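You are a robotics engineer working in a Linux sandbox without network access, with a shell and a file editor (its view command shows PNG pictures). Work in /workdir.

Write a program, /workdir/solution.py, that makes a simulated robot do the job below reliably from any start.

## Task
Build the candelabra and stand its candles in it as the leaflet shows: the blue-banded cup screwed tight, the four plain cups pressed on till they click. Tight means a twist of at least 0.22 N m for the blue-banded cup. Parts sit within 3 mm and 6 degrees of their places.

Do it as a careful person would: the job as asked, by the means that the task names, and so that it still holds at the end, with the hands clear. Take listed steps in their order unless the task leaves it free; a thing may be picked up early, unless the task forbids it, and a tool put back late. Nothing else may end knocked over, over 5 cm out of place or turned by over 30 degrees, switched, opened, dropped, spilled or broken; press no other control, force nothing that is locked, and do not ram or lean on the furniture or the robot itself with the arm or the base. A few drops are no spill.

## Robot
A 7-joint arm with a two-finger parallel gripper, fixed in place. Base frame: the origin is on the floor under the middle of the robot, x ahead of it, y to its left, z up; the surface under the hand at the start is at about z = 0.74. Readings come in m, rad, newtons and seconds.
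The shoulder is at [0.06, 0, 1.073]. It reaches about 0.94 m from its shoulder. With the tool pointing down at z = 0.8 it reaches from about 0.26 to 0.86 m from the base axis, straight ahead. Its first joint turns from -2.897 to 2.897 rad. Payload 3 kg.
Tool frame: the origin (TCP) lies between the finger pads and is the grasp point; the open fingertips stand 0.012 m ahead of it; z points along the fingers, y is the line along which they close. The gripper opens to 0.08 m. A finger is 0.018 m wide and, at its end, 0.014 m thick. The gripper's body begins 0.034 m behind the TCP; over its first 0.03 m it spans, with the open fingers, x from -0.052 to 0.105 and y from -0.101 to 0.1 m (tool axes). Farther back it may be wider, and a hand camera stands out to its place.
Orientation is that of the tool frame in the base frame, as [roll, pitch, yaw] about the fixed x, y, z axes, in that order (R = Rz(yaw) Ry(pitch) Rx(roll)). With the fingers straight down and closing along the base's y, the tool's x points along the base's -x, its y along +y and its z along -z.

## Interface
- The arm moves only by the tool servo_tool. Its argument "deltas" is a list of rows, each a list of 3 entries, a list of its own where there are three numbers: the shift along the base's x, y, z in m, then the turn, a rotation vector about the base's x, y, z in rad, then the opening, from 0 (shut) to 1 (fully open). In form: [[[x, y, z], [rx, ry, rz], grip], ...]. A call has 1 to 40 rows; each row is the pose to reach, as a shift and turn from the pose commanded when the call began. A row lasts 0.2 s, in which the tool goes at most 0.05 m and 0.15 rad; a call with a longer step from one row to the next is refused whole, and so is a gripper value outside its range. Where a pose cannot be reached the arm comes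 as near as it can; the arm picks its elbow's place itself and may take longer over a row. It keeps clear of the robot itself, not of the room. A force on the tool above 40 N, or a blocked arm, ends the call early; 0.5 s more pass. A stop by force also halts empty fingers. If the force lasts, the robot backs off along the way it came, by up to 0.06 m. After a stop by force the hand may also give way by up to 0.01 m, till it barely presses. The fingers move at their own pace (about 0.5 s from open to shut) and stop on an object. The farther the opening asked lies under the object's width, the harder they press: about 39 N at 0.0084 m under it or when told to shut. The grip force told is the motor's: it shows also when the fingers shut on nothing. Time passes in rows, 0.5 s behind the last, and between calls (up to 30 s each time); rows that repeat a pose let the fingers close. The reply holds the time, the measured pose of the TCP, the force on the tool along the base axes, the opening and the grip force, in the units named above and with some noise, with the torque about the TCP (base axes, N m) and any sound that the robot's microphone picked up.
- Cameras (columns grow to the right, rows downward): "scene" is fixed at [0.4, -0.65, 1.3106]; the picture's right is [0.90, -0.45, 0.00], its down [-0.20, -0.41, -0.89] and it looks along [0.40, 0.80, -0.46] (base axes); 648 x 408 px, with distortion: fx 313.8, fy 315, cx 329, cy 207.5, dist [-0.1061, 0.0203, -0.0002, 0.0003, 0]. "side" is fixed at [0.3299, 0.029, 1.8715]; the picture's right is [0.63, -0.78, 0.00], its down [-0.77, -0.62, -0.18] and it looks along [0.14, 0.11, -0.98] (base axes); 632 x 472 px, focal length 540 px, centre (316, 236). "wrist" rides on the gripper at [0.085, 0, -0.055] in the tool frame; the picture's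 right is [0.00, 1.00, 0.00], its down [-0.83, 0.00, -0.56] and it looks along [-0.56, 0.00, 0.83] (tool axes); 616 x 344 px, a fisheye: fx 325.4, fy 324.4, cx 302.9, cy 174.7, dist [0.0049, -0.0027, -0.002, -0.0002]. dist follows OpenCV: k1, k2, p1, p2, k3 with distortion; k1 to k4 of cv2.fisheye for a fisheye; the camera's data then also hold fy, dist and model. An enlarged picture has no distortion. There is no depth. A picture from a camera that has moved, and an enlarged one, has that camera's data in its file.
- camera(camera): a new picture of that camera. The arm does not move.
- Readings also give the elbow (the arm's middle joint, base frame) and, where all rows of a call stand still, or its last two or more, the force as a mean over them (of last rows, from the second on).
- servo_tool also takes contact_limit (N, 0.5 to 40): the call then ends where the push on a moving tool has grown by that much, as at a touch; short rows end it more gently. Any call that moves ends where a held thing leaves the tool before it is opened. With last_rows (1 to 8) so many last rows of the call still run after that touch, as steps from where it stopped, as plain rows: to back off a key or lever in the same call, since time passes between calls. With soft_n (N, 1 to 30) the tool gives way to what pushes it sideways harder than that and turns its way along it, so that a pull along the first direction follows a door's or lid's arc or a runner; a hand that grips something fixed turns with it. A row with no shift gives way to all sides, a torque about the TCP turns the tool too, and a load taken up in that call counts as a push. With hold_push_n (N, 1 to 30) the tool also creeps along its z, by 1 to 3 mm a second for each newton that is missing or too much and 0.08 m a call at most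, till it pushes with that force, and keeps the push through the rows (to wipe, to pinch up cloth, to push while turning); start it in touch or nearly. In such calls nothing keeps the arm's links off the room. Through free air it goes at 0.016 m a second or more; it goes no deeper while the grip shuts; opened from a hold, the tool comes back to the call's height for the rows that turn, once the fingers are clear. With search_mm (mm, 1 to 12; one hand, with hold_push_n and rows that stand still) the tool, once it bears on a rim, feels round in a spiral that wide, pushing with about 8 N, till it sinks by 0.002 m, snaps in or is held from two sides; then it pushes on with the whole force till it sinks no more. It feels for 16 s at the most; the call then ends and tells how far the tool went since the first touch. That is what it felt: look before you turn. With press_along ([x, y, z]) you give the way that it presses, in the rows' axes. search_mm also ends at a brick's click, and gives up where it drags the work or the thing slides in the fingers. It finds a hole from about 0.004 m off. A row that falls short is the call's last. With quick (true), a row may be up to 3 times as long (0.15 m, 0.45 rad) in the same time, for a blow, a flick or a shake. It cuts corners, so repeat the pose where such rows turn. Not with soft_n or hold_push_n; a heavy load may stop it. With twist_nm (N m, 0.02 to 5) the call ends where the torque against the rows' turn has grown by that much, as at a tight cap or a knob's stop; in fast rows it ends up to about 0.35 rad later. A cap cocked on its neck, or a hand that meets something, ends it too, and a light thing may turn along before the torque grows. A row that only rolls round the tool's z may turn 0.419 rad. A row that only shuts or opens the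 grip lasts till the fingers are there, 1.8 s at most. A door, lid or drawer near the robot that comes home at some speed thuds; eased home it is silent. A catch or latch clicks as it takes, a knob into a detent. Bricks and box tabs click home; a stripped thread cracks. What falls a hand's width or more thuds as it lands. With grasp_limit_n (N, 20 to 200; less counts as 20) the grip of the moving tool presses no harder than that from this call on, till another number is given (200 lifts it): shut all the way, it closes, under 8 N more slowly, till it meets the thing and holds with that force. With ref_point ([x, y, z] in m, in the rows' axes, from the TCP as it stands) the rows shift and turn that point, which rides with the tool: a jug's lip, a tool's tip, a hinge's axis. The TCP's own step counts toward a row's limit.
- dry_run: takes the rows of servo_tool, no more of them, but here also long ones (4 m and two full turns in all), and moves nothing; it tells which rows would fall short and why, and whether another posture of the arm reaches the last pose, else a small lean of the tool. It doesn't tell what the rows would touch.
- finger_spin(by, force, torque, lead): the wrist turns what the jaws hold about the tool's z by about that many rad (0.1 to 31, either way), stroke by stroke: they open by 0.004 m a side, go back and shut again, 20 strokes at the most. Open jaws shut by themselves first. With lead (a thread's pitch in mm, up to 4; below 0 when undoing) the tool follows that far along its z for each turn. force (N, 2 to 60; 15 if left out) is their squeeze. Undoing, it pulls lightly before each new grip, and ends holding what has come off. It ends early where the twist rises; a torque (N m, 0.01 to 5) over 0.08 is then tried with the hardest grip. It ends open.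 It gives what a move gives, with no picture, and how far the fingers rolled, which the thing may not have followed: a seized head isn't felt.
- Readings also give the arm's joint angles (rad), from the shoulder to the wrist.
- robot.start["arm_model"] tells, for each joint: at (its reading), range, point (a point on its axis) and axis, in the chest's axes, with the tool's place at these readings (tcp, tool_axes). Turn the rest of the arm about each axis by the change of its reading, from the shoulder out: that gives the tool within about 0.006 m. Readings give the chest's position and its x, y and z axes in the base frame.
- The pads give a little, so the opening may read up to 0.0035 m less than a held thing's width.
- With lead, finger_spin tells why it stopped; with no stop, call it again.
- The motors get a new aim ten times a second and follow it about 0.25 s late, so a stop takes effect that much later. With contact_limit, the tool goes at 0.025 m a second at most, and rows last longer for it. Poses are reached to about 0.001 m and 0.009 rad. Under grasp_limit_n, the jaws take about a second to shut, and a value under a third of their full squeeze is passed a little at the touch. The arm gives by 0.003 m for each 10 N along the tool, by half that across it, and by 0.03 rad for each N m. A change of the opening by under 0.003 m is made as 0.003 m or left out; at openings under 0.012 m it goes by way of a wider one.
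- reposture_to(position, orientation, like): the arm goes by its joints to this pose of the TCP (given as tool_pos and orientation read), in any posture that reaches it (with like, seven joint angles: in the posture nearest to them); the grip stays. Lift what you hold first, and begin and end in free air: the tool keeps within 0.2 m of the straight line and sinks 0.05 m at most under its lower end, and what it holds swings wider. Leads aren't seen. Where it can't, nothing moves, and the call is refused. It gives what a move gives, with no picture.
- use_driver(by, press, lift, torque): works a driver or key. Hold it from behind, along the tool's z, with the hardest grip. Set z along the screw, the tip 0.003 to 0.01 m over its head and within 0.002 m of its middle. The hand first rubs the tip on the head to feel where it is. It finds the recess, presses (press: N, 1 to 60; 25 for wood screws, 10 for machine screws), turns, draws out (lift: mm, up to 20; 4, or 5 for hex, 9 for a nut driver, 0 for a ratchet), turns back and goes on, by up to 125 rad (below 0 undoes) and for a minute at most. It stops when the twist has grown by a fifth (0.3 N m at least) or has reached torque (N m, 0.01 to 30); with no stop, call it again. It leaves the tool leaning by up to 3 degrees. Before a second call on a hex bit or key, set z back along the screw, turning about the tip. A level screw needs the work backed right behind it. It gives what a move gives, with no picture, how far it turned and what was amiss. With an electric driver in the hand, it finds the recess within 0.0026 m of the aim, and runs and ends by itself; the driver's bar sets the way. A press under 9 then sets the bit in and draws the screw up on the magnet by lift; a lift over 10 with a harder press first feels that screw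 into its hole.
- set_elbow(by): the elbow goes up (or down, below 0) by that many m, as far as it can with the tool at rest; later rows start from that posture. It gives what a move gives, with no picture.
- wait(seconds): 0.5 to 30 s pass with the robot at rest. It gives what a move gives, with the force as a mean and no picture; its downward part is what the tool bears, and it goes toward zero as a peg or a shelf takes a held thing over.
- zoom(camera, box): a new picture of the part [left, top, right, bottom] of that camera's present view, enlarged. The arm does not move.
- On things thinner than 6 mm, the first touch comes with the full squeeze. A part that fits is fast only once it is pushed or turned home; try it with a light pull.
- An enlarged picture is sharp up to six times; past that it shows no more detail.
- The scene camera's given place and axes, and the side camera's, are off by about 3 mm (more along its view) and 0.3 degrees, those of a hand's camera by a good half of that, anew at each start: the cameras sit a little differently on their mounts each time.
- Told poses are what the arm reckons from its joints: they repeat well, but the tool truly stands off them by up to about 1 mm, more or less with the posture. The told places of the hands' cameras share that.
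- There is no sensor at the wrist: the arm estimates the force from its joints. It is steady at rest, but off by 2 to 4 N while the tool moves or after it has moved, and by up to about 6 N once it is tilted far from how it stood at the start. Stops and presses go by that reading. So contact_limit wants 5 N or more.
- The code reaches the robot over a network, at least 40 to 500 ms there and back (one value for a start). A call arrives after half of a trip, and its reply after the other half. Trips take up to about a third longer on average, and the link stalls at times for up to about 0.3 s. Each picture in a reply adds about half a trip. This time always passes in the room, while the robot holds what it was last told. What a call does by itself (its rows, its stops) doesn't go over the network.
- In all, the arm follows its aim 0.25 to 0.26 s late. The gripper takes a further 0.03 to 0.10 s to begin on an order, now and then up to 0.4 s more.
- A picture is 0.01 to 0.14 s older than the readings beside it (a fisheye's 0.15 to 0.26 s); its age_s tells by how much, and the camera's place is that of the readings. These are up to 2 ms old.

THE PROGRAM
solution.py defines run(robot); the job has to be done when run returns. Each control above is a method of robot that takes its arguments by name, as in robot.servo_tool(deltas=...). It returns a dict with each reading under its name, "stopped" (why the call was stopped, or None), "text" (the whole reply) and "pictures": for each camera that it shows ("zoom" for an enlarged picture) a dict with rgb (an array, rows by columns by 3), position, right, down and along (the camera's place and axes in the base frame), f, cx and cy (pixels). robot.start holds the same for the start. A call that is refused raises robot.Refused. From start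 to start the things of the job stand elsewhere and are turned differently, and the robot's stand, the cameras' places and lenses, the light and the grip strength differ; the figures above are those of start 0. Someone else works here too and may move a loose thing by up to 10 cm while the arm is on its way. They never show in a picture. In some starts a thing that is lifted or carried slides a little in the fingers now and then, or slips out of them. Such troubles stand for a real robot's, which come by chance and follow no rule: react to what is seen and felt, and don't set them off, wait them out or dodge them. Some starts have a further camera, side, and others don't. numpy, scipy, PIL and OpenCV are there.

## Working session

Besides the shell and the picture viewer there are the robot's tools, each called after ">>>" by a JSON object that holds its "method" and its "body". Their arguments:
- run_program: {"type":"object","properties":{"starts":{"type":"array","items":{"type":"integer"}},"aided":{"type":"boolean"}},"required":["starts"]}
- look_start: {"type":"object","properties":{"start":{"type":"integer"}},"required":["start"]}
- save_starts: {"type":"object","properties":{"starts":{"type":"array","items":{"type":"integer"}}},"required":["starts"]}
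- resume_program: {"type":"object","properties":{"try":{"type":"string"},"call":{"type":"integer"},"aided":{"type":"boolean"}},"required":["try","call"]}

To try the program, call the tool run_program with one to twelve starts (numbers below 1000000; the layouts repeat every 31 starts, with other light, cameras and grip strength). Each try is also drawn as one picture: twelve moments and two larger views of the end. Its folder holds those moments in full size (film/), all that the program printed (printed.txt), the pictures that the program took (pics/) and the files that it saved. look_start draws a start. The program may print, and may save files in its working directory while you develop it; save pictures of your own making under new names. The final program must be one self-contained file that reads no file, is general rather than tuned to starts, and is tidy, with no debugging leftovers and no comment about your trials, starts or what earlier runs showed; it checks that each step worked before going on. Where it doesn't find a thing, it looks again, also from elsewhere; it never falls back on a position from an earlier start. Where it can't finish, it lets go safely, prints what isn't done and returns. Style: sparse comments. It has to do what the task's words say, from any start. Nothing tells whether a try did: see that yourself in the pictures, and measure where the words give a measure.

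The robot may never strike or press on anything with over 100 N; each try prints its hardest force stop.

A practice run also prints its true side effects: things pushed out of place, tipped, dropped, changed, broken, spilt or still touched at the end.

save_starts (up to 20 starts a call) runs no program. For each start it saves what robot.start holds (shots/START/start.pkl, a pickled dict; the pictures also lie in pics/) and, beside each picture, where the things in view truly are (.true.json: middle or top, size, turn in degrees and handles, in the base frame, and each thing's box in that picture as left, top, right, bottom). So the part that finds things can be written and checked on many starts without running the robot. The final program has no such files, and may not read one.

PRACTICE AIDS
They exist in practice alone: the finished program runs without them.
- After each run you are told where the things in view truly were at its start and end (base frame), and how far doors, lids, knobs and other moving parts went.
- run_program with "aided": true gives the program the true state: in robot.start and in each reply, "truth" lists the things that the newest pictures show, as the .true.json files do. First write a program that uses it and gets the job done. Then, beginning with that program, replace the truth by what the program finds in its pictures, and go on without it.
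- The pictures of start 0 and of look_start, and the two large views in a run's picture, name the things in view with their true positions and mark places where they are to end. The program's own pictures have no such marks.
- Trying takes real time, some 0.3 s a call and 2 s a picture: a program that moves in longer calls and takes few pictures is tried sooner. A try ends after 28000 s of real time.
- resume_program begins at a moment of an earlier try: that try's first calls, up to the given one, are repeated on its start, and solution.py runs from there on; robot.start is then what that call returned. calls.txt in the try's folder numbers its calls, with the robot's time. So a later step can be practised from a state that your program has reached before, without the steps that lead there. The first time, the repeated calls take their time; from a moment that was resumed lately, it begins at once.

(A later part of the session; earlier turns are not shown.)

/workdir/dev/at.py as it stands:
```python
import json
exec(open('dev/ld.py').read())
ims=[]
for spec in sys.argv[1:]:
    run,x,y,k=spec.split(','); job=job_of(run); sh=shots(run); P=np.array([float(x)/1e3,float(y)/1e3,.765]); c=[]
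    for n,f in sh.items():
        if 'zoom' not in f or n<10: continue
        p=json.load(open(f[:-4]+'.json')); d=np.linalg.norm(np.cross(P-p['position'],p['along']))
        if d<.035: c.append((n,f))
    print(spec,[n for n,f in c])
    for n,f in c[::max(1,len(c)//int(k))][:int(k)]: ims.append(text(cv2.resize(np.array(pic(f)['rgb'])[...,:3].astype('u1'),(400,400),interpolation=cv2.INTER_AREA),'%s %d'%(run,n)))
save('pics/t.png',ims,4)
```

>>> {"method": "run_program", "body": {"starts": [32,35,36,45], "aided": true}}

```text
start 32: the program ran to its end; ended at 2187 s after 1300 calls; force stops 0; side effects: cand knop broken; picture: runs/036_start32/film.png
truly, at the start (base frame, m): candelabra foot middle [0.454, 0.297, 0.834], turned -133.0 degrees; china stem middle [0.796, -0.032, 0.775], turned -27.0 degrees; brass collar middle [0.354, 0.209, 0.747], turned 112.0 degrees; four-armed branch middle [0.644, 0.055, 0.765], turned 1.0 degrees; china ball middle [0.42, 0.178, 0.756], turned -80.0 degrees; drip pan middle [0.149, 0.438, 0.765], turned -44.0 degrees; blue taper candle middle [0.723, 0.26, 0.796], turned -39.0 degrees; drip pan middle [0.212, 0.377, 0.765], turned -44.0 degrees; blue taper candle middle [0.764, 0.226, 0.796], turned -39.0 degrees; drip pan middle [0.275, 0.317, 0.765], turned -44.0 degrees; blue taper candle middle [0.805, 0.192, 0.796], turned -39.0 degrees; drip pan middle [0.234, 0.464, 0.765], turned -44.0 degrees; blue taper candle middle [0.641, 0.327, 0.796], turned -39.0 degrees; drip pan middle [0.298, 0.403, 0.765], turned -44.0 degrees; cream taper candle middle [0.682, 0.293, 0.796], turned -39.0 degrees; plain brass cup middle [0.311, 0.599, 0.754], turned -143.0 degrees
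truly, at the end (base frame, m): candelabra foot middle [0.454, 0.297, 0.834], turned -133.0 degrees; china stem middle [0.454, 0.297, 0.803], turned -15.0 degrees; brass collar middle [0.455, 0.297, 0.845], turned 119.0 degrees; four-armed branch middle [0.454, 0.298, 0.861], turned -8.0 degrees; china ball middle [1.193, -7.644, -60.011], turned 9.0 degrees; drip pan middle [0.149, 0.438, 0.765], turned -44.0 degrees; blue taper candle middle [0.723, 0.26, 0.796], turned -39.0 degrees; drip pan middle [0.212, 0.377, 0.765], turned -44.0 degrees; blue taper candle middle [0.764, 0.226, 0.796], turned -39.0 degrees; drip pan middle [0.275, 0.317, 0.765], turned -44.0 degrees; blue taper candle middle [0.805, 0.192, 0.796], turned -39.0 degrees; drip pan middle [0.234, 0.464, 0.765], turned -44.0 degrees; blue taper candle middle [0.641, 0.327, 0.796], turned -39.0 degrees; drip pan middle [0.298, 0.403, 0.765], turned -44.0 degrees; cream taper candle middle [0.682, 0.293, 0.796], turned -39.0 degrees; plain brass cup middle [0.31, 0.599, 0.754], turned -148.0 degrees
[226] Trouble: staged drop
[347] Trouble: the part slipped out of the fingers
[534] Trouble: staged drop
[720] Trouble: no ball was found
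[828] Trouble: no ball was found
[986] Trouble: no ball was found
[1123] Trouble: no ball was found
[1298] Trouble: no ball was found
[1298] Giving up: too many attempts
[1300] Not done: ball in the middle, pan in the middle, blue-banded cup in the middle, pan on arm 1, pan on arm 2, pan on arm 3, pan on arm 4, plain cup on arm 1, plain cup on arm 2, plain cup on arm 3, plain cup on arm 4, blue candle on arm 1, blue candle on arm 2, blue candle on arm 3, blue candle on arm 4, cream candle in the middle

start 35: the program ran to its end; ended at 1558 s after 924 calls; force stops 0; side effects: none; picture: runs/036_start35/film.png
truly, at the start (base frame, m): candelabra foot middle [0.577, 0.355, 0.834], turned -47.0 degrees; china stem middle [0.722, -0.09, 0.775], turned -51.0 degrees; brass collar middle [0.425, 0.313, 0.747], turned -119.0 degrees; four-armed branch middle [0.664, 0.085, 0.765], turned 144.0 degrees; china ball middle [0.494, 0.237, 0.756], turned -179.0 degrees; drip pan middle [0.211, 0.511, 0.765], turned -45.0 degrees; blue taper candle middle [0.796, 0.21, 0.796], turned -49.0 degrees; drip pan middle [0.272, 0.449, 0.765], turned -45.0 degrees; blue taper candle middle [0.83, 0.17, 0.796], turned -49.0 degrees; drip pan middle [0.334, 0.387, 0.765], turned -45.0 degrees; blue taper candle middle [0.865, 0.13, 0.796], turned -49.0 degrees; drip pan middle [0.296, 0.535, 0.765], turned -45.0 degrees; blue taper candle middle [0.726, 0.29, 0.796], turned -49.0 degrees; drip pan middle [0.359, 0.473, 0.765], turned -45.0 degrees; cream taper candle middle [0.761, 0.25, 0.796], turned -49.0 degrees; plain brass cup middle [0.19, 0.438, 0.754], turned 8.0 degrees
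truly, at the end (base frame, m): candelabra foot middle [0.577, 0.355, 0.834], turned -47.0 degrees; china stem middle [0.577, 0.355, 0.803], turned -46.0 degrees; brass collar middle [0.51, 0.331, 0.751], turned -51.0 degrees; four-armed branch middle [0.664, 0.085, 0.765], turned 144.0 degrees; china ball middle [0.808, 0.0, 0.756], turned 165.0 degrees; drip pan middle [0.211, 0.511, 0.765], turned -45.0 degrees; blue taper candle middle [0.796, 0.21, 0.796], turned -49.0 degrees; drip pan middle [0.272, 0.449, 0.765], turned -45.0 degrees; blue taper candle middle [0.83, 0.17, 0.796], turned -49.0 degrees; drip pan middle [0.334, 0.387, 0.765], turned -45.0 degrees; blue taper candle middle [0.865, 0.13, 0.796], turned -49.0 degrees; drip pan middle [0.296, 0.535, 0.765], turned -45.0 degrees; blue taper candle middle [0.726, 0.29, 0.796], turned -49.0 degrees; drip pan middle [0.359, 0.473, 0.765], turned -45.0 degrees; cream taper candle middle [0.761, 0.25, 0.796], turned -49.0 degrees; plain brass cup middle [0.19, 0.438, 0.754], turned 8.0 degrees
[270] Trouble: staged drop
[399] Trouble: no collar was found
[572] Trouble: no collar was found
[750] Trouble: no collar was found
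[922] Trouble: no collar was found
[922] Giving up: too many attempts
[924] Not done: collar in the middle, branch in the middle, ball in the middle, pan in the middle, blue-banded cup in the middle, pan on arm 1, pan on arm 2, pan on arm 3, pan on arm 4, plain cup on arm 1, plain cup on arm 2, plain cup on arm 3, plain cup on arm 4, blue candle on arm 1, blue candle on arm 2, blue candle on arm 3, blue candle on arm 4, cream candle in the middle

start 36: the program ran to its end; ended at 2647 s after 1291 calls; force stops 0; side effects: none; picture: runs/036_start36/film.png
truly, at the start (base frame, m): candelabra foot middle [0.69, -0.113, 0.834], turned -168.0 degrees; china stem middle [0.553, -0.53, 0.775], turned -20.0 degrees; brass collar middle [0.802, -0.167, 0.747], turned 96.0 degrees; four-armed branch middle [0.549, -0.344, 0.765], turned 111.0 degrees; china ball middle [0.518, -0.162, 0.756], turned 16.0 degrees; drip pan middle [0.591, 0.243, 0.765], turned -86.0 degrees; blue taper candle middle [0.751, -0.387, 0.796], turned -99.0 degrees; drip pan middle [0.597, 0.157, 0.765], turned -86.0 degrees; blue taper candle middle [0.742, -0.439, 0.796], turned -99.0 degrees; drip pan middle [0.603, 0.07, 0.765], turned -86.0 degrees; blue taper candle middle [0.733, -0.491, 0.796], turned -99.0 degrees; drip pan middle [0.672, 0.206, 0.765], turned -86.0 degrees; blue taper candle middle [0.768, -0.282, 0.796], turned -99.0 degrees; drip pan middle [0.678, 0.118, 0.765], turned -86.0 degrees; cream taper candle middle [0.76, -0.335, 0.796], turned -99.0 degrees; plain brass cup middle [0.591, 0.344, 0.754], turned 67.0 degrees
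truly, at the end (base frame, m): candelabra foot middle [0.69, -0.113, 0.834], turned -168.0 degrees; china stem middle [0.691, -0.112, 0.803], turned -15.0 degrees; brass collar middle [0.69, -0.113, 0.845], turned 101.0 degrees; four-armed branch middle [0.69, -0.112, 0.861], turned 125.0 degrees; china ball middle [0.69, -0.112, 0.898], turned 14.0 degrees; drip pan middle [0.741, -0.184, 0.877], turned -55.0 degrees; blue taper candle middle [0.758, -0.362, 0.818], turned -100.0 degrees; drip pan middle [0.618, -0.164, 0.877], turned -87.0 degrees; blue taper candle middle [0.762, -0.062, 0.943], turned -105.0 degrees; drip pan middle [0.639, -0.04, 0.877], turned -76.0 degrees; blue taper candle middle [0.64, -0.04, 0.943], turned -103.0 degrees; drip pan middle [0.762, -0.061, 0.877], turned -107.0 degrees; blue taper candle middle [0.772, -0.176, 0.751], turned -179.0 degrees; drip pan middle [0.69, -0.113, 0.919], turned -81.0 degrees; cream taper candle middle [0.76, -0.335, 0.796], turned -99.0 degrees; plain brass cup middle [0.639, -0.04, 0.895], turned 148.0 degrees
[233] Trouble: staged drop
[318] Trouble: staged drop
[335] Trouble: staged drop
[666] Trouble: staged drop
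[686] Trouble: staged drop
[881] Trouble: the blue candle cannot be gripped
[1004] Trouble: the blue candle cannot be gripped
[1103] Trouble: the blue candle cannot be gripped
[1196] Trouble: the blue candle cannot be gripped
[1289] Trouble: the blue candle cannot be gripped
[1289] Giving up: too many attempts
[1291] Not done: blue candle on arm 3, blue candle on arm 4, cream candle in the middle

start 45: the program ran to its end; ended at 2664 s after 1240 calls; force stops 0; side effects: none; picture: runs/036_start45/film.png
truly, at the start (base frame, m): candelabra foot middle [0.462, 0.296, 0.834], turned 20.0 degrees; china stem middle [0.717, -0.102, 0.775], turned -36.0 degrees; brass collar middle [0.343, 0.234, 0.747], turned 98.0 degrees; four-armed branch middle [0.647, 0.053, 0.765], turned 0.0 degrees; china ball middle [0.555, 0.381, 0.756], turned -13.0 degrees; drip pan middle [0.175, 0.475, 0.765], turned -45.0 degrees; blue taper candle middle [0.739, 0.244, 0.796], turned -41.0 degrees; drip pan middle [0.237, 0.414, 0.765], turned -45.0 degrees; blue taper candle middle [0.779, 0.209, 0.796], turned -41.0 degrees; drip pan middle [0.298, 0.352, 0.765], turned -45.0 degrees; blue taper candle middle [0.819, 0.174, 0.796], turned -41.0 degrees; drip pan middle [0.261, 0.5, 0.765], turned -45.0 degrees; blue taper candle middle [0.659, 0.313, 0.796], turned -41.0 degrees; drip pan middle [0.323, 0.438, 0.765], turned -45.0 degrees; cream taper candle middle [0.699, 0.279, 0.796], turned -41.0 degrees; plain brass cup middle [0.136, 0.413, 0.754], turned -179.0 degrees
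truly, at the end (base frame, m): candelabra foot middle [0.463, 0.296, 0.834], turned 19.0 degrees; china stem middle [0.462, 0.297, 0.803], turned -48.0 degrees; brass collar middle [0.462, 0.297, 0.845], turned 120.0 degrees; four-armed branch middle [0.463, 0.296, 0.861], turned -9.0 degrees; china ball middle [0.462, 0.297, 0.898], turned 106.0 degrees; drip pan middle [0.463, 0.296, 0.919], turned -54.0 degrees; blue taper candle middle [0.739, 0.244, 0.796], turned -41.0 degrees; drip pan middle [0.296, 0.397, 0.753], turned -48.0 degrees; blue taper candle middle [0.779, 0.209, 0.796], turned -41.0 degrees; drip pan middle [0.298, 0.39, 0.763], turned 39.0 degrees; blue taper candle middle [0.819, 0.174, 0.796], turned -41.0 degrees; drip pan middle [0.353, 0.464, 0.753], turned -159.0 degrees; blue taper candle middle [0.659, 0.313, 0.796], turned -41.0 degrees; drip pan middle [0.301, 0.408, 0.765], turned -16.0 degrees; cream taper candle middle [0.699, 0.279, 0.796], turned -41.0 degrees; plain brass cup middle [0.136, 0.413, 0.754], turned -179.0 degrees
[203] Trouble: the plain cup is no longer where it was
[335] Trouble: staged drop
[415] Trouble: staged drop
[546] Trouble: staged drop
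[611] Trouble: the part slipped out of the fingers
[717] Trouble: no pan was found
[898] Trouble: no pan was found
[1068] Trouble: no pan was found
[1238] Trouble: no pan was found
[1238] Giving up: too many attempts
[1240] Not done: pan on arm 1, pan on arm 2, pan on arm 3, pan on arm 4, plain cup on arm 1, plain cup on arm 2, plain cup on arm 3, plain cup on arm 4, blue candle on arm 1, blue candle on arm 2, blue candle on arm 3, blue candle on arm 4, cream candle in the middle
```

```bash
cd /workdir; for s in 32 35 36 45; do grep -E "STAGED|left the tool|find_again" runs/036_start$s/log.txt | sed 's/; the commanded.* F/ F/; s/<servo_tool>//' | cut -c1-100 | head -12; echo; done; python dev/at.py 036_start35,510,331,2 036_start36,758,-362,1 036_start36,772,-176,1 036_start45,298,397,3 036_start45,353,464,2 && python - <<'E'
import cv2; im=cv2.imread('/workdir/pics/t.png'); cv2.imwrite('/workdir/pics/t.png',cv2.resize(im,None,fx=.8,fy=.8,interpolation=cv2.INTER_AREA))
E
```

```text
[214 t366] find_again True (419.6 667.5 13.5) lean 86.3@-54
[224 t395] STAGED DROP ball (449.5 246.9 252.2) f13 t-12
[233 t409] find_again False False
[347 t594]    heard: thud | stopped in row 13: the held thing left the tool F [-0.9 -3.6 -0.4] z193.
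[354 t604] find_again False False
[532 t938] STAGED DROP stem (764.9 58.4 261.6) f-165 t-33
[541 t953] find_again False False

[268 t520] STAGED DROP collar (509.7 331.9 256.5) f-73 t-40
[277 t536] find_again False False

[231 t476] STAGED DROP collar (794.9 -191.4 193.1) f29 t-12
[240 t492] find_again True (794.0 -192.6 0.6) lean 0.5@115
[316 t671] STAGED DROP pan (616.9 204.0 241.6) f-44 t-0
[325 t688] find_again True (616.8 201.7 14.4) lean 0.5@115
[333 t711] STAGED DROP pan (617.4 50.9 241.7) f75 t0
[342 t724] find_again True (625.2 37.8 13.8) lean 0.5@73
[570 t1382] find_again True (597.5 -371.5 9.6) lean 75.9@121
[664 t1600] STAGED DROP blue candle (773.6 -238.1 295.9) f-114 t-0
[673 t1616] find_again True (774.8 -247.2 10.9) lean 89.2@92
[684 t1648] STAGED DROP blue candle (758.0 -362.0 295.3) f90 t-12
[693 t1664] find_again False False
[1100 t2364] find_again True (772.5 -226.8 16.5) lean 93.7@91

[333 t711] STAGED DROP collar (374.7 268.3 254.5) f122 t-39
[342 t728] find_again True (378.4 269.7 1.1) lean 0.6@174
[413 t904] STAGED DROP pan (304.2 394.7 241.5) f137 t-0
[422 t922] find_again False False
[522 t1096] find_again False False
[525 t1100] find_again False False
[544 t1149] STAGED DROP pan (301.0 473.1 241.6) f153 t-0
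[553 t1164] find_again True (302.6 474.4 13.9) lean 0.5@-142
[611 t1422]    heard: thud | stopped in row 5: the held thing left the tool F [ 0.3 -0.4 -2.5] z229.
[618 t1435] find_again False False

036_start35,510,331,2 [277, 368, 516, 564, 706, 742, 745, 884, 914, 921]
036_start36,758,-362,1 [123, 144, 162, 679, 693, 784, 802]
036_start36,772,-176,1 [108, 226, 240, 243, 299, 300, 308, 502, 829, 971, 977, 1100, 1286]
036_start45,298,397,3 [422, 492, 807, 988, 1158]
036_start45,353,464,2 [688, 810, 991, 1161]
```

```bash
cd /workdir && ls && wc -l src/*.py && cat build.sh
```

```text
__pycache__
build.sh
dev
pics
runs
shots
solution.py
src
start0
   94 src/a_base.py
   76 src/b_shapes.py
   92 src/c_parts.py
  163 src/d_view.py
  248 src/e_arm.py
  147 src/f_room.py
   79 src/g_relief.py
  250 src/h_survey.py
  321 src/i_hand.py
  454 src/j_job.py
 1924 total
#!/bin/sh
# ./build.sh = final; ./build.sh d [state [script]] = with debug hooks
cd /workdir
if [ -n "$1" ]; then cat src/*.py | sed 's/\bprint(/print_(/' > solution.py; cat dev/dbg.py >> solution.py; echo $2 $3 > dev/resume.txt; else cat src/*.py > solution.py; fi
python -m py_compile solution.py
```

View /workdir/pics/t.png

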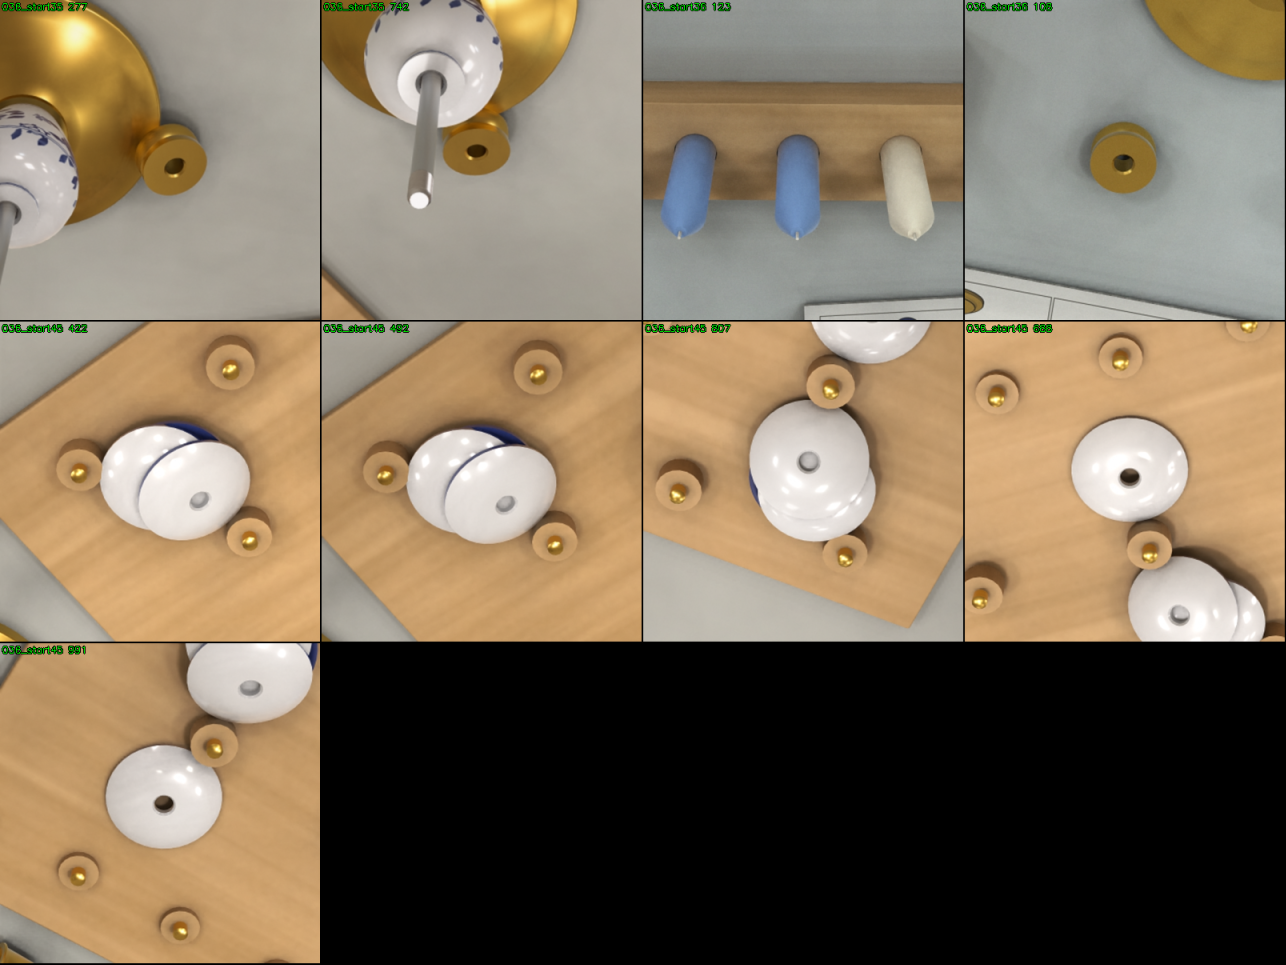

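```bash
cd /workdir && cat src/a_base.py src/b_shapes.py src/c_parts.py src/d_view.py
```

```text
"""Builds the candelabra and stands its candles in it, guided by the wrist camera."""
from contextlib import suppress
from functools import cache, cached_property
from itertools import product
from typing import NamedTuple

import cv2
import numpy as np
from scipy import ndimage
from scipy.spatial.transform import Rotation, Slerp

MM = 1e-3
DEG = np.pi / 180
UP = np.array([0.0, 0.0, 1.0])


class Trouble(Exception):
    """A step did not work out; it may be tried again."""


def unit(v):
    v = np.asarray(v, float)
    return v / (np.linalg.norm(v, axis=-1, keepdims=True) + 1e-12)


def turn(vector):
    return Rotation.from_rotvec(vector).as_matrix()


def turn_between(old, new):
    return Rotation.from_matrix(new @ old.T).as_rotvec()


def level(angle):
    return np.array([np.cos(angle), np.sin(angle), 0.0])


def heading(v):
    return np.arctan2(v[1], v[0])


def wrap(angle, period=2 * np.pi):
    return (angle + period / 2) % period - period / 2


def apart(a, b):
    """Distance seen from above."""
    return np.hypot(a[0] - b[0], a[1] - b[1])


def at_height(p, z):
    return np.array([p[0], p[1], z])


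def on_sphere(count):
    """Evenly spread directions, from straight down to straight up."""
    z = np.linspace(-1, 1, count + 2)[1:-1]
    angle, r = np.arange(count) * 2.39996, np.sqrt(1 - z * z)
    return np.c_[r * np.cos(angle), r * np.sin(angle), z]


class Pose(NamedTuple):
    p: np.ndarray
    R: np.ndarray = np.eye(3)

    @property
    def axis(self):
        return self.R[:, 2]

    @property
    def lean(self):
        return np.arccos(np.clip(self.R[2, 2], -1, 1))

    def __matmul__(self, other):
        return Pose(self.point(other.p), self.R @ other.R)

    def inverse(self):
        return Pose(-self.p @ self.R, self.R.T)

    def point(self, local):
        return self.p + np.asarray(local) @ self.R.T

    def local(self, point):
        return (point - self.p) @ self.R

    def along(self, distance):
        return self.p + self.axis * distance

    def shifted(self, by):
        return Pose(self.p + by, self.R)

    def turned(self, vector, about):
        R = turn(vector)
        return Pose(about + R @ (self.p - about), R @ self.R)


class Shape:
    """A turned part, given by its section in mm: (radius, height), from the bottom's middle
    outward, up, and inward again. The corners listed in rings show as edges from any side."""

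    def __init__(self, section, rings=(), seen=(0, np.inf)):
        self.section = np.array(section, float) * MM
        self.rings = self.section[list(rings)]
        self.seen = np.array(seen) * MM
        self.radius, self.height = self.section.max(0)
        solid = np.zeros((int(self.height / MM * 4) + 9, int(self.radius / MM * 4) + 9), np.uint8)
        cv2.fillPoly(solid, [np.round(self.section / MM * 4 + 4).astype(np.int32)], 1)
        solid[:, :4] = solid[:, 4:5]
        self.solid = cv2.erode(solid, np.ones((3, 3))) > 0
        points, normals = [], []
        for a, b in zip(self.section[:-1], self.section[1:]):
            count = max(2, int(np.linalg.norm(b - a) / (0.8 * MM)))
            points += list(np.linspace(a, b, count))
            normals += [unit([b[1] - a[1], a[0] - b[0]])] * count
        self.points, self.normals = np.array(points), np.array(normals)

    def edges(self, eye, step):
        """Points and directions of the edges that show from eye, all in the part's frame."""
        far, facing = np.hypot(*eye[:2]) + 1e-9, heading(eye)
        (r, h), (nr, nh) = self.points.T, self.normals.T
        angles = np.arange(0, 2 * np.pi, min(step / self.radius, 0.3))
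        front = nr[:, None] * (far * np.cos(angles) - r[:, None]) + (nh * (eye[2] - h))[:, None] > 0
        i, j = np.nonzero(front[1:] != front[:-1])
        corner = np.abs(r[i + 1] - r[i]) + np.abs(h[i + 1] - h[i]) < 1e-9
        circles = [np.c_[r[i], h[i], angles[j]][corner]]
        for ring in self.rings:
            circles.append(np.c_[np.tile(ring, (len(angles), 1)), angles])
        cr, ch, ca = np.unique(np.vstack(circles), axis=0).T
        every = np.maximum(1, np.sqrt(self.radius / np.maximum(cr, MM))).astype(int)
        keep = (np.round(ca / angles[1]) % every == 0) & (cr > MM)
        cr, ch, ca = cr[keep], ch[keep], ca[keep] + facing
        X = np.c_[cr * np.cos(ca), cr * np.sin(ca), ch]
        T = np.c_[-np.sin(ca), np.cos(ca), 0 * ca]
        cosine = (r - nh * (eye[2] - h) / np.where(nr == 0, 1e-9, nr)) / far
        flank = np.nonzero(np.abs(cosine) < 1)[0]
        if len(flank):
            shown = 0.8 * MM * np.hypot(far, 1e-9) / np.linalg.norm(eye - [0, 0, self.height / 2])
            flank = flank[::max(1, int(step / max(shown, 0.2 * MM)))]
            a = facing + np.r_[1, -1][:, None] * np.arccos(cosine[flank])
            a, k = a.ravel(), np.tile(flank, 2)
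            X = np.vstack([X, np.c_[r[k] * np.cos(a), r[k] * np.sin(a), h[k]]])
            T = np.vstack([T, np.c_[-nh[k] * np.cos(a), -nh[k] * np.sin(a), nr[k]]])
        ray = unit(eye - X)
        walk = np.arange(0.8 * MM, np.hypot(2 * self.radius, self.height), 0.8 * MM)
        Q = X[:, None] + ray[:, None] * walk[:, None]
        rows = np.clip(Q[..., 2] / MM * 4 + 4.5, 0, self.solid.shape[0] - 1).astype(int)
        cols = np.clip(np.hypot(Q[..., 0], Q[..., 1]) / MM * 4 + 4.5, 0, self.solid.shape[1] - 1).astype(int)
        keep = ~self.solid[rows, cols].any(1) & (np.abs((T * ray).sum(1)) < 0.995)
        keep &= (X[:, 2] >= self.seen[0]) & (X[:, 2] <= self.seen[1])
        return X[keep], T[keep]

    @cached_property
    def surface(self):
        angles = np.arange(0, 2 * np.pi, 1.4 * MM / self.radius)
        r, h = self.points.T[:, :, None]
        return np.stack([r * np.cos(angles), r * np.sin(angles), h + 0 * angles], -1).reshape(-1, 3)


class Group:
    """Several turned parts with parallel axes, each with its place in mm."""

    def __init__(self, *members):
        self.members = [(shape, np.array(place, float) * MM) for shape, place in members]
        self.radius = max(shape.radius + np.hypot(*place[:2]) for shape, place in self.members)
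        self.height = max(shape.height + place[2] for shape, place in self.members)
        self.surface = np.vstack([shape.surface + place for shape, place in self.members])

    def edges(self, eye, step):
        found = [(shape.edges(eye - place, step), place) for shape, place in self.members]
        return np.vstack([X + place for (X, _), place in found]), np.vstack([T for (_, T), _ in found])


CUP_FOOT = [(0, 10), (4.2, 10), (4.2, 1), (5.2, 0), (9.4, 0), (9.3, 3), (7.9, 6), (8.4, 11), (13.7, 17)]
CUP_MOUTH = [(14.1, 35), (15.5, 36.7), (15.5, 38), (12.5, 38), (11.3, 35), (11.3, 18), (0, 18)]

FOOT = Shape([(0, 0), (62.8, 0), (62.8, 4.5), (40, 11), (20, 20.5), (20, 26), (0, 26)], rings=(2,))
ROD = Shape([(0, 0), (3.8, 0), (3.8, 175), (4, 175.3), (4, 186.6), (3, 189), (0, 189)], rings=(5,), seen=(175.2, 190))
STEM = Shape([(4.6, 1.5), (6, 0), (17.8, 0), (17.8, 3), (18.8, 10.5), (21.5, 19.5), (26.1, 37.3), (28, 47),
              (26.5, 54), (23.6, 59.2), (18.9, 63.3), (13, 66.3), (13, 70), (6, 70), (4.6, 68.5), (4.6, 1.5)],
             rings=(2, 12, 13, 14))
COLLAR = Shape([(4.4, 1.2), (5.6, 0), (16, 0), (16, 4), (13, 7), (16, 10), (16, 14), (5.6, 14), (4.4, 12.8),
                (4.4, 1.2)], rings=(6, 7, 8))
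HUB = Shape([(4.4, 1.2), (5.6, 0), (13, 0), (13, 30), (5.6, 30), (4.4, 28.8), (4.4, 1.2)], rings=(3, 4, 5))
SEAT = Shape([(0, 14), (4, 14), (11.8, 17), (12, 20), (4, 20), (4, 32.5), (2.8, 35), (0, 35)],
             rings=(3, 6), seen=(16, 36))
BALL = Shape([(4.6, 1.6), (6.2, 0), (10, 0.6), (14, 3.7), (17.2, 9), (18.4, 16), (17.2, 23), (14, 28.3),
              (10, 31.4), (6.2, 32), (4.6, 30.3), (4.6, 1.6)], rings=(10,))
GLOBE = Shape([(18.4 * np.sin(a), 18.4 - 18.4 * np.cos(a)) for a in np.linspace(0, np.pi, 25)])
PAN = Shape([(4.6, 0), (12, 0), (27.5, 7), (27.7, 10), (20, 6.3), (4.6, 4.5), (4.6, 0)], rings=(3, 4))
CUP = Shape(CUP_FOOT + CUP_MOUTH, rings=(4, 8, 11, 12))
BLUE_CUP = Shape(CUP_FOOT + [(17.7, 18.8), (17.9, 31), (14, 31)] + CUP_MOUTH, rings=(4, 14, 15))
BARE_CANDLE = Shape([(0, 0), (10.5, 0), (10.5, 85.7), (3, 100), (0, 100)])
CANDLE = Shape(BARE_CANDLE.section / MM, seen=(22, 101))
PEG = Shape([(0, 20), (4, 20), (4, 32.5), (2.8, 35), (0, 35)], rings=(3,), seen=(25, 36))
ARM_KNOT = Shape([(0, 0), (5, 0), (5, 32), (0, 32)])
ARM_ENDS = [88 * level(k * 90 * DEG) for k in range(4)]
BRANCH = Group((HUB, (0, 0, 0)), *((SEAT, end) for end in ARM_ENDS))
BRANCH.surface = np.vstack([BRANCH.surface] + [ARM_KNOT.surface[::3] + (end * share - 15 * UP) * MM
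                                               for end in ARM_ENDS for share in np.arange(0.15, 0.9, 0.06)])
STAND = Group((FOOT, (0, 0, 0)), (ROD, (0, 0, 0)))


class Kind(NamedTuple):
    """least: the share of its outline that has to show.
    grip: where the pads take it, above its bottom, and span: its width there, in mm.
    tilts: of the hand that fits it, and rests: the leans at which it stays put, in degrees.
    perch: its bottom's height on the table and on its wooden holder, in mm."""
    name: str
    model: Shape
    colour: str
    least: float
    grip: float = 0
    span: float = 0
    tilts: tuple = (0, 12, -12, 22, -22)
    rests: tuple = (0,)
    perch: tuple = (0, 8)


KINDS = {kind.name: kind for kind in (
    Kind("foot", STAND, "brass", 0.42),
    Kind("stem", STEM, "china", 0.55, 46, 56, (-39,), (0, 78, 180)),
    Kind("collar", COLLAR, "brass", 0.6, 12, 32, (-39,), (0, 90)),
    Kind("branch", BRANCH, "brass", 0.42, 24, 26, (0,), perch=(15, 23)),
    Kind("ball", BALL, "china", 0.4, 17, 37, rests=(0, 90)),
    Kind("pan", PAN, "china", 0.65, 8.5, 55.5, rests=(0, 180), perch=(0, 20)),
    Kind("blue-banded cup", BLUE_CUP, "banded", 0.52, 25, 36, (0,), (0, 66, 90, 180)),
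    Kind("plain cup", CUP, "brass", 0.58, 24, 30, rests=(0, 87.5, 180)),
    Kind("blue candle", CANDLE, "blue", 0.7, 77, 21, rests=(0, 90), perch=(0, 6)),
    Kind("cream candle", CANDLE, "cream", 0.75, 77, 21, rests=(0, 90), perch=(0, 6)))}


class Part:
    def __init__(self, kind, pose):
        self.kind, self.pose = kind, pose

    @property
    def centre(self):
        return self.pose.along(self.kind.model.height / 2)

    @property
    def surface(self):
        return self.pose.point(self.kind.model.surface)

    @property
    def upright(self):
        return self.pose.lean < 25 * DEG

    @property
    def lying(self):
        return 25 * DEG <= self.pose.lean <= 155 * DEG

    @property
    def rest(self):
        """The nearest lean at which it stays put on the table."""
        return min(self.kind.rests, key=lambda lean: abs(lean * DEG - self.pose.lean))


def resting(kind, place, support, lean, toward):
    """The pose of a part that rests on the level support with its middle over place."""
    R = turn(UP * toward) @ turn([0, lean, 0])
    pose = Pose(place - R[:, 2] * kind.model.height / 2, R)
    return pose.shifted(UP * (support - pose.point(kind.model.surface)[:, 2].min()))


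def lookup(image, u, v):
    """Bilinear samples of an image at arrays of columns and rows."""
    shape = np.shape(u)
    count = int(np.prod(shape))
    flat = [np.resize(np.asarray(a, np.float32).ravel(), (count // 1024 + 1, 1024)) for a in (u, v)]
    out = cv2.remap(image, *flat, cv2.INTER_LINEAR, borderMode=cv2.BORDER_REPLICATE)
    return out.reshape(-1, *image.shape[2:])[:count].reshape(shape + image.shape[2:])


class View:
    """A picture with its camera. hidden(points) tells which points the hand covers."""

    def __init__(self, picture, camera, hidden=None):
        self.rgb = np.asarray(picture["rgb"])[..., :3]
        self.camera, self.eye, self.hidden = camera, camera.p, hidden
        self.f, self.fy = picture["f"], picture.get("fy") or picture["f"]
        self.centre = picture["cx"] - 0.5, picture["cy"] - 0.5
        self.fisheye = picture["dist"] if picture.get("model") == "fisheye" else None
        logs = np.log(cv2.GaussianBlur(self.rgb.astype(np.float32), (0, 0), 0.8) + 8)
        r, g, b = logs.transpose(2, 0, 1)
        self.tones = np.dstack([r - g, g - b, g])
        self.contrast = np.dstack([2 * (r - g), 1.5 * (g - b), (r + g + b) / 3])

    def bent(self, angle):
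        return angle * np.polyval([*self.fisheye[::-1], 1], angle ** 2)

    def project(self, points):
        d = self.camera.local(points)
        if self.fisheye is None:
            scale = 1 / np.maximum(d[..., 2], 1e-6)
        else:
            off = np.hypot(d[..., 0], d[..., 1]) + 1e-12
            scale = self.bent(np.arctan2(off, d[..., 2])) / off
        return self.centre[0] + self.f * scale * d[..., 0], self.centre[1] + self.fy * scale * d[..., 1]

    def ray(self, u, v):
        x, y = (u - self.centre[0]) / self.f, (v - self.centre[1]) / self.fy
        z = np.ones_like(x)
        if self.fisheye is not None:
            off = np.hypot(x, y) + 1e-12
            z = off / np.tan(off * off / self.bent(off))
        return unit(np.stack([x, y, z], -1)) @ self.camera.R.T

    def inside(self, u, v, margin=2):
        rows, cols = self.rgb.shape[:2]
        return (u >= margin) & (u <= cols - 1 - margin) & (v >= margin) & (v <= rows - 1 - margin)

    def shows(self, points):
        seen = self.inside(*self.project(points), margin=4)
        return seen & ~self.hidden(points) if self.hidden else seen

    def pixel(self, point):
        """The size of a pixel at that point."""
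        return np.linalg.norm(point - self.eye) / self.f

    def outline(self, model, pose, step):
        """The model's visible edge points, with the directions along and across the edges."""
        X, T = model.edges(pose.local(self.eye), step)
        X, T = pose.point(X), T @ pose.R.T
        seen = self.shows(X)
        ray = unit(X[seen] - self.eye)
        across = unit(np.cross(T[seen], ray))
        return X[seen], np.cross(ray, across), across

    def crossings(self, X, along, across, reach):
        """Offsets and strengths of the edges that run like the model's within reach of its points."""
        pixel = max(self.pixel(X.mean(0)), 0.08 * MM)
        count = int(reach / pixel) + 4
        s = np.arange(-count, count + 1) * pixel
        side = np.array([-2.0, 0.0, 2.0]) * pixel
        strip = X[:, None, None] + across[:, None, None] * s[:, None, None] + along[:, None, None] * side[:, None]
        tones = lookup(self.contrast, *self.project(strip))
        mean = tones.mean(2)
        rise = np.linalg.norm(mean[:, 2:] - mean[:, :-2], axis=-1)
        slant = np.linalg.norm(tones[:, 1:-1, 2] - tones[:, 1:-1, 0], axis=-1) / 2
        a, b, c = rise[:, :-2], rise[:, 1:-1], rise[:, 2:]
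        peak = (b >= a) & (b > c) & (slant[:, 1:-1] < 0.5 * b)
        offset = s[2:-2] + pixel * np.clip(0.5 * (a - c) / np.minimum(a - 2 * b + c, -1e-9), -0.5, 0.5)
        floor = 0.012 + np.percentile(rise, 30, axis=1, keepdims=True)
        over = np.maximum(b - floor, 0)
        return offset, peak * over / (over + 0.04)


class Match(NamedTuple):
    pose: Pose
    score: float


def freedom(shifts, turns=(), lever=(0, 0, 0)):
    """The ways a pose may change, each vector as long as the change to be expected.
    The lever leads from the point that it turns about to the model's middle."""
    return np.array([np.r_[s, 0, 0, 0] for s in shifts] + [np.r_[np.cross(t, lever), t] for t in turns]).T


def refine(views, model, pose, free, reach=2 * MM):
    """Draws the model onto the pictures' edges. The score is the share of its outline that is there."""
    pivot, moved, score = model.height / 2, np.zeros(free.shape[1]), 0.0
    for span in (reach, reach / 2, 0.6 * MM):
        centre = pose.along(pivot)
        slopes, offsets, strengths, grains = [], [], [], []
        for view in views:
            X, along, across = view.outline(model, pose, max(1.2 * MM, 3 * view.pixel(centre)))
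            if len(X) < 8:
                continue
            offset, strength = view.crossings(X, along, across, 1.5 * span + view.pixel(centre))
            best = np.argsort(-strength, axis=1)[:, :6]
            offsets.append(np.take_along_axis(offset, best, 1))
            strengths.append(np.take_along_axis(strength, best, 1))
            slopes.append(np.c_[across, np.cross(X - centre, across)] @ free)
            grains.append(np.full(len(X), max(0.22 * MM, 0.7 * view.pixel(centre))))
        if not slopes:
            return Match(pose, 0.0)
        J, offset, strength, grain = np.vstack(slopes), np.vstack(offsets), np.vstack(strengths), np.hstack(grains)
        change, index = np.zeros(free.shape[1]), np.arange(len(J))
        for width in np.geomspace(span, span / 3, 8):
            width = np.maximum(width, grain)
            pull = strength * np.exp(-0.5 * ((offset - (J @ change)[:, None]) / width[:, None]) ** 2)
            pick = pull.argmax(1)
            weight = pull[index, pick] / (4 * width) ** 2
            change = np.linalg.solve(J.T @ (J * weight[:, None]) + np.eye(len(change)),
                                     J.T @ (weight * offset[index, pick]) - moved)
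        moved += change
        step = free @ change
        pose = pose.turned(step[3:], centre).shifted(step[:3])
        near = np.abs(offset - (J @ change)[:, None]) < 1.6 * grain[:, None]
        score = np.minimum(1, 2 * (strength * near).max(1)).mean()
    return Match(pose, score)


def scan(view, model, poses, spread, ways=np.eye(3)[:2], keep=3):
    """Slides each pose over a grid of shifts and returns those that best meet the picture's edges."""
    centre = poses[0].along(model.height / 2)
    pitch = max(spread / 22, 0.8 * MM, view.pixel(centre))
    smooth = cv2.GaussianBlur(view.contrast, (0, 0), max(0.5, 0.55 * pitch / view.pixel(centre)))
    gx, gy = (cv2.Sobel(smooth, -1, *d) * (pitch / view.pixel(centre) / 4) for d in ((1, 0), (0, 1)))
    xx, yy, xy = (gx * gx).sum(2), (gy * gy).sum(2), (gx * gy).sum(2)
    size = np.hypot(xx - yy, 2 * xy) + 1e-9
    weight = np.sqrt(size) / (np.sqrt(size) + 0.08) / size
    field = np.dstack([(xx - yy) * weight, 2 * xy * weight])
    ticks = np.arange(-round(spread / pitch), round(spread / pitch) + 1) * pitch
    shifts = np.stack(np.meshgrid(ticks, ticks), -1) @ np.asarray(ways)
    found = []
    for pose in poses:
        X, _, across = view.outline(model, pose, max(3 * MM, 2 * pitch))
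        if len(X) < 8:
            continue
        u, v = view.project(X)
        u2, v2 = view.project(X + across * MM)
        angle = 2 * np.arctan2(v2 - v, u2 - u)
        U, V = view.project(X + shifts[:, :, None])
        agree = (lookup(field, U, V) * np.c_[np.cos(angle), np.sin(angle)]).sum(-1)
        score = (np.maximum(agree, 0) * view.inside(U, V)).mean(-1)
        for i, j in zip(*np.nonzero(score == ndimage.maximum_filter(score, 5))):
            found.append(Match(pose.shifted(shifts[i, j]), score[i, j]))
    return [match.pose for match in sorted(found, key=lambda m: -m.score)[:keep]]


def locate(views, model, poses, free, spread, ways=np.eye(3)[:2], keep=3):
    starts = scan(views[0], model, poses, spread, ways, keep)
    matches = [refine(views, model, pose, free, max(1.5 * MM, spread / 20)) for pose in starts]
    return max(matches, key=lambda m: m.score, default=Match(poses[0], 0.0))
```

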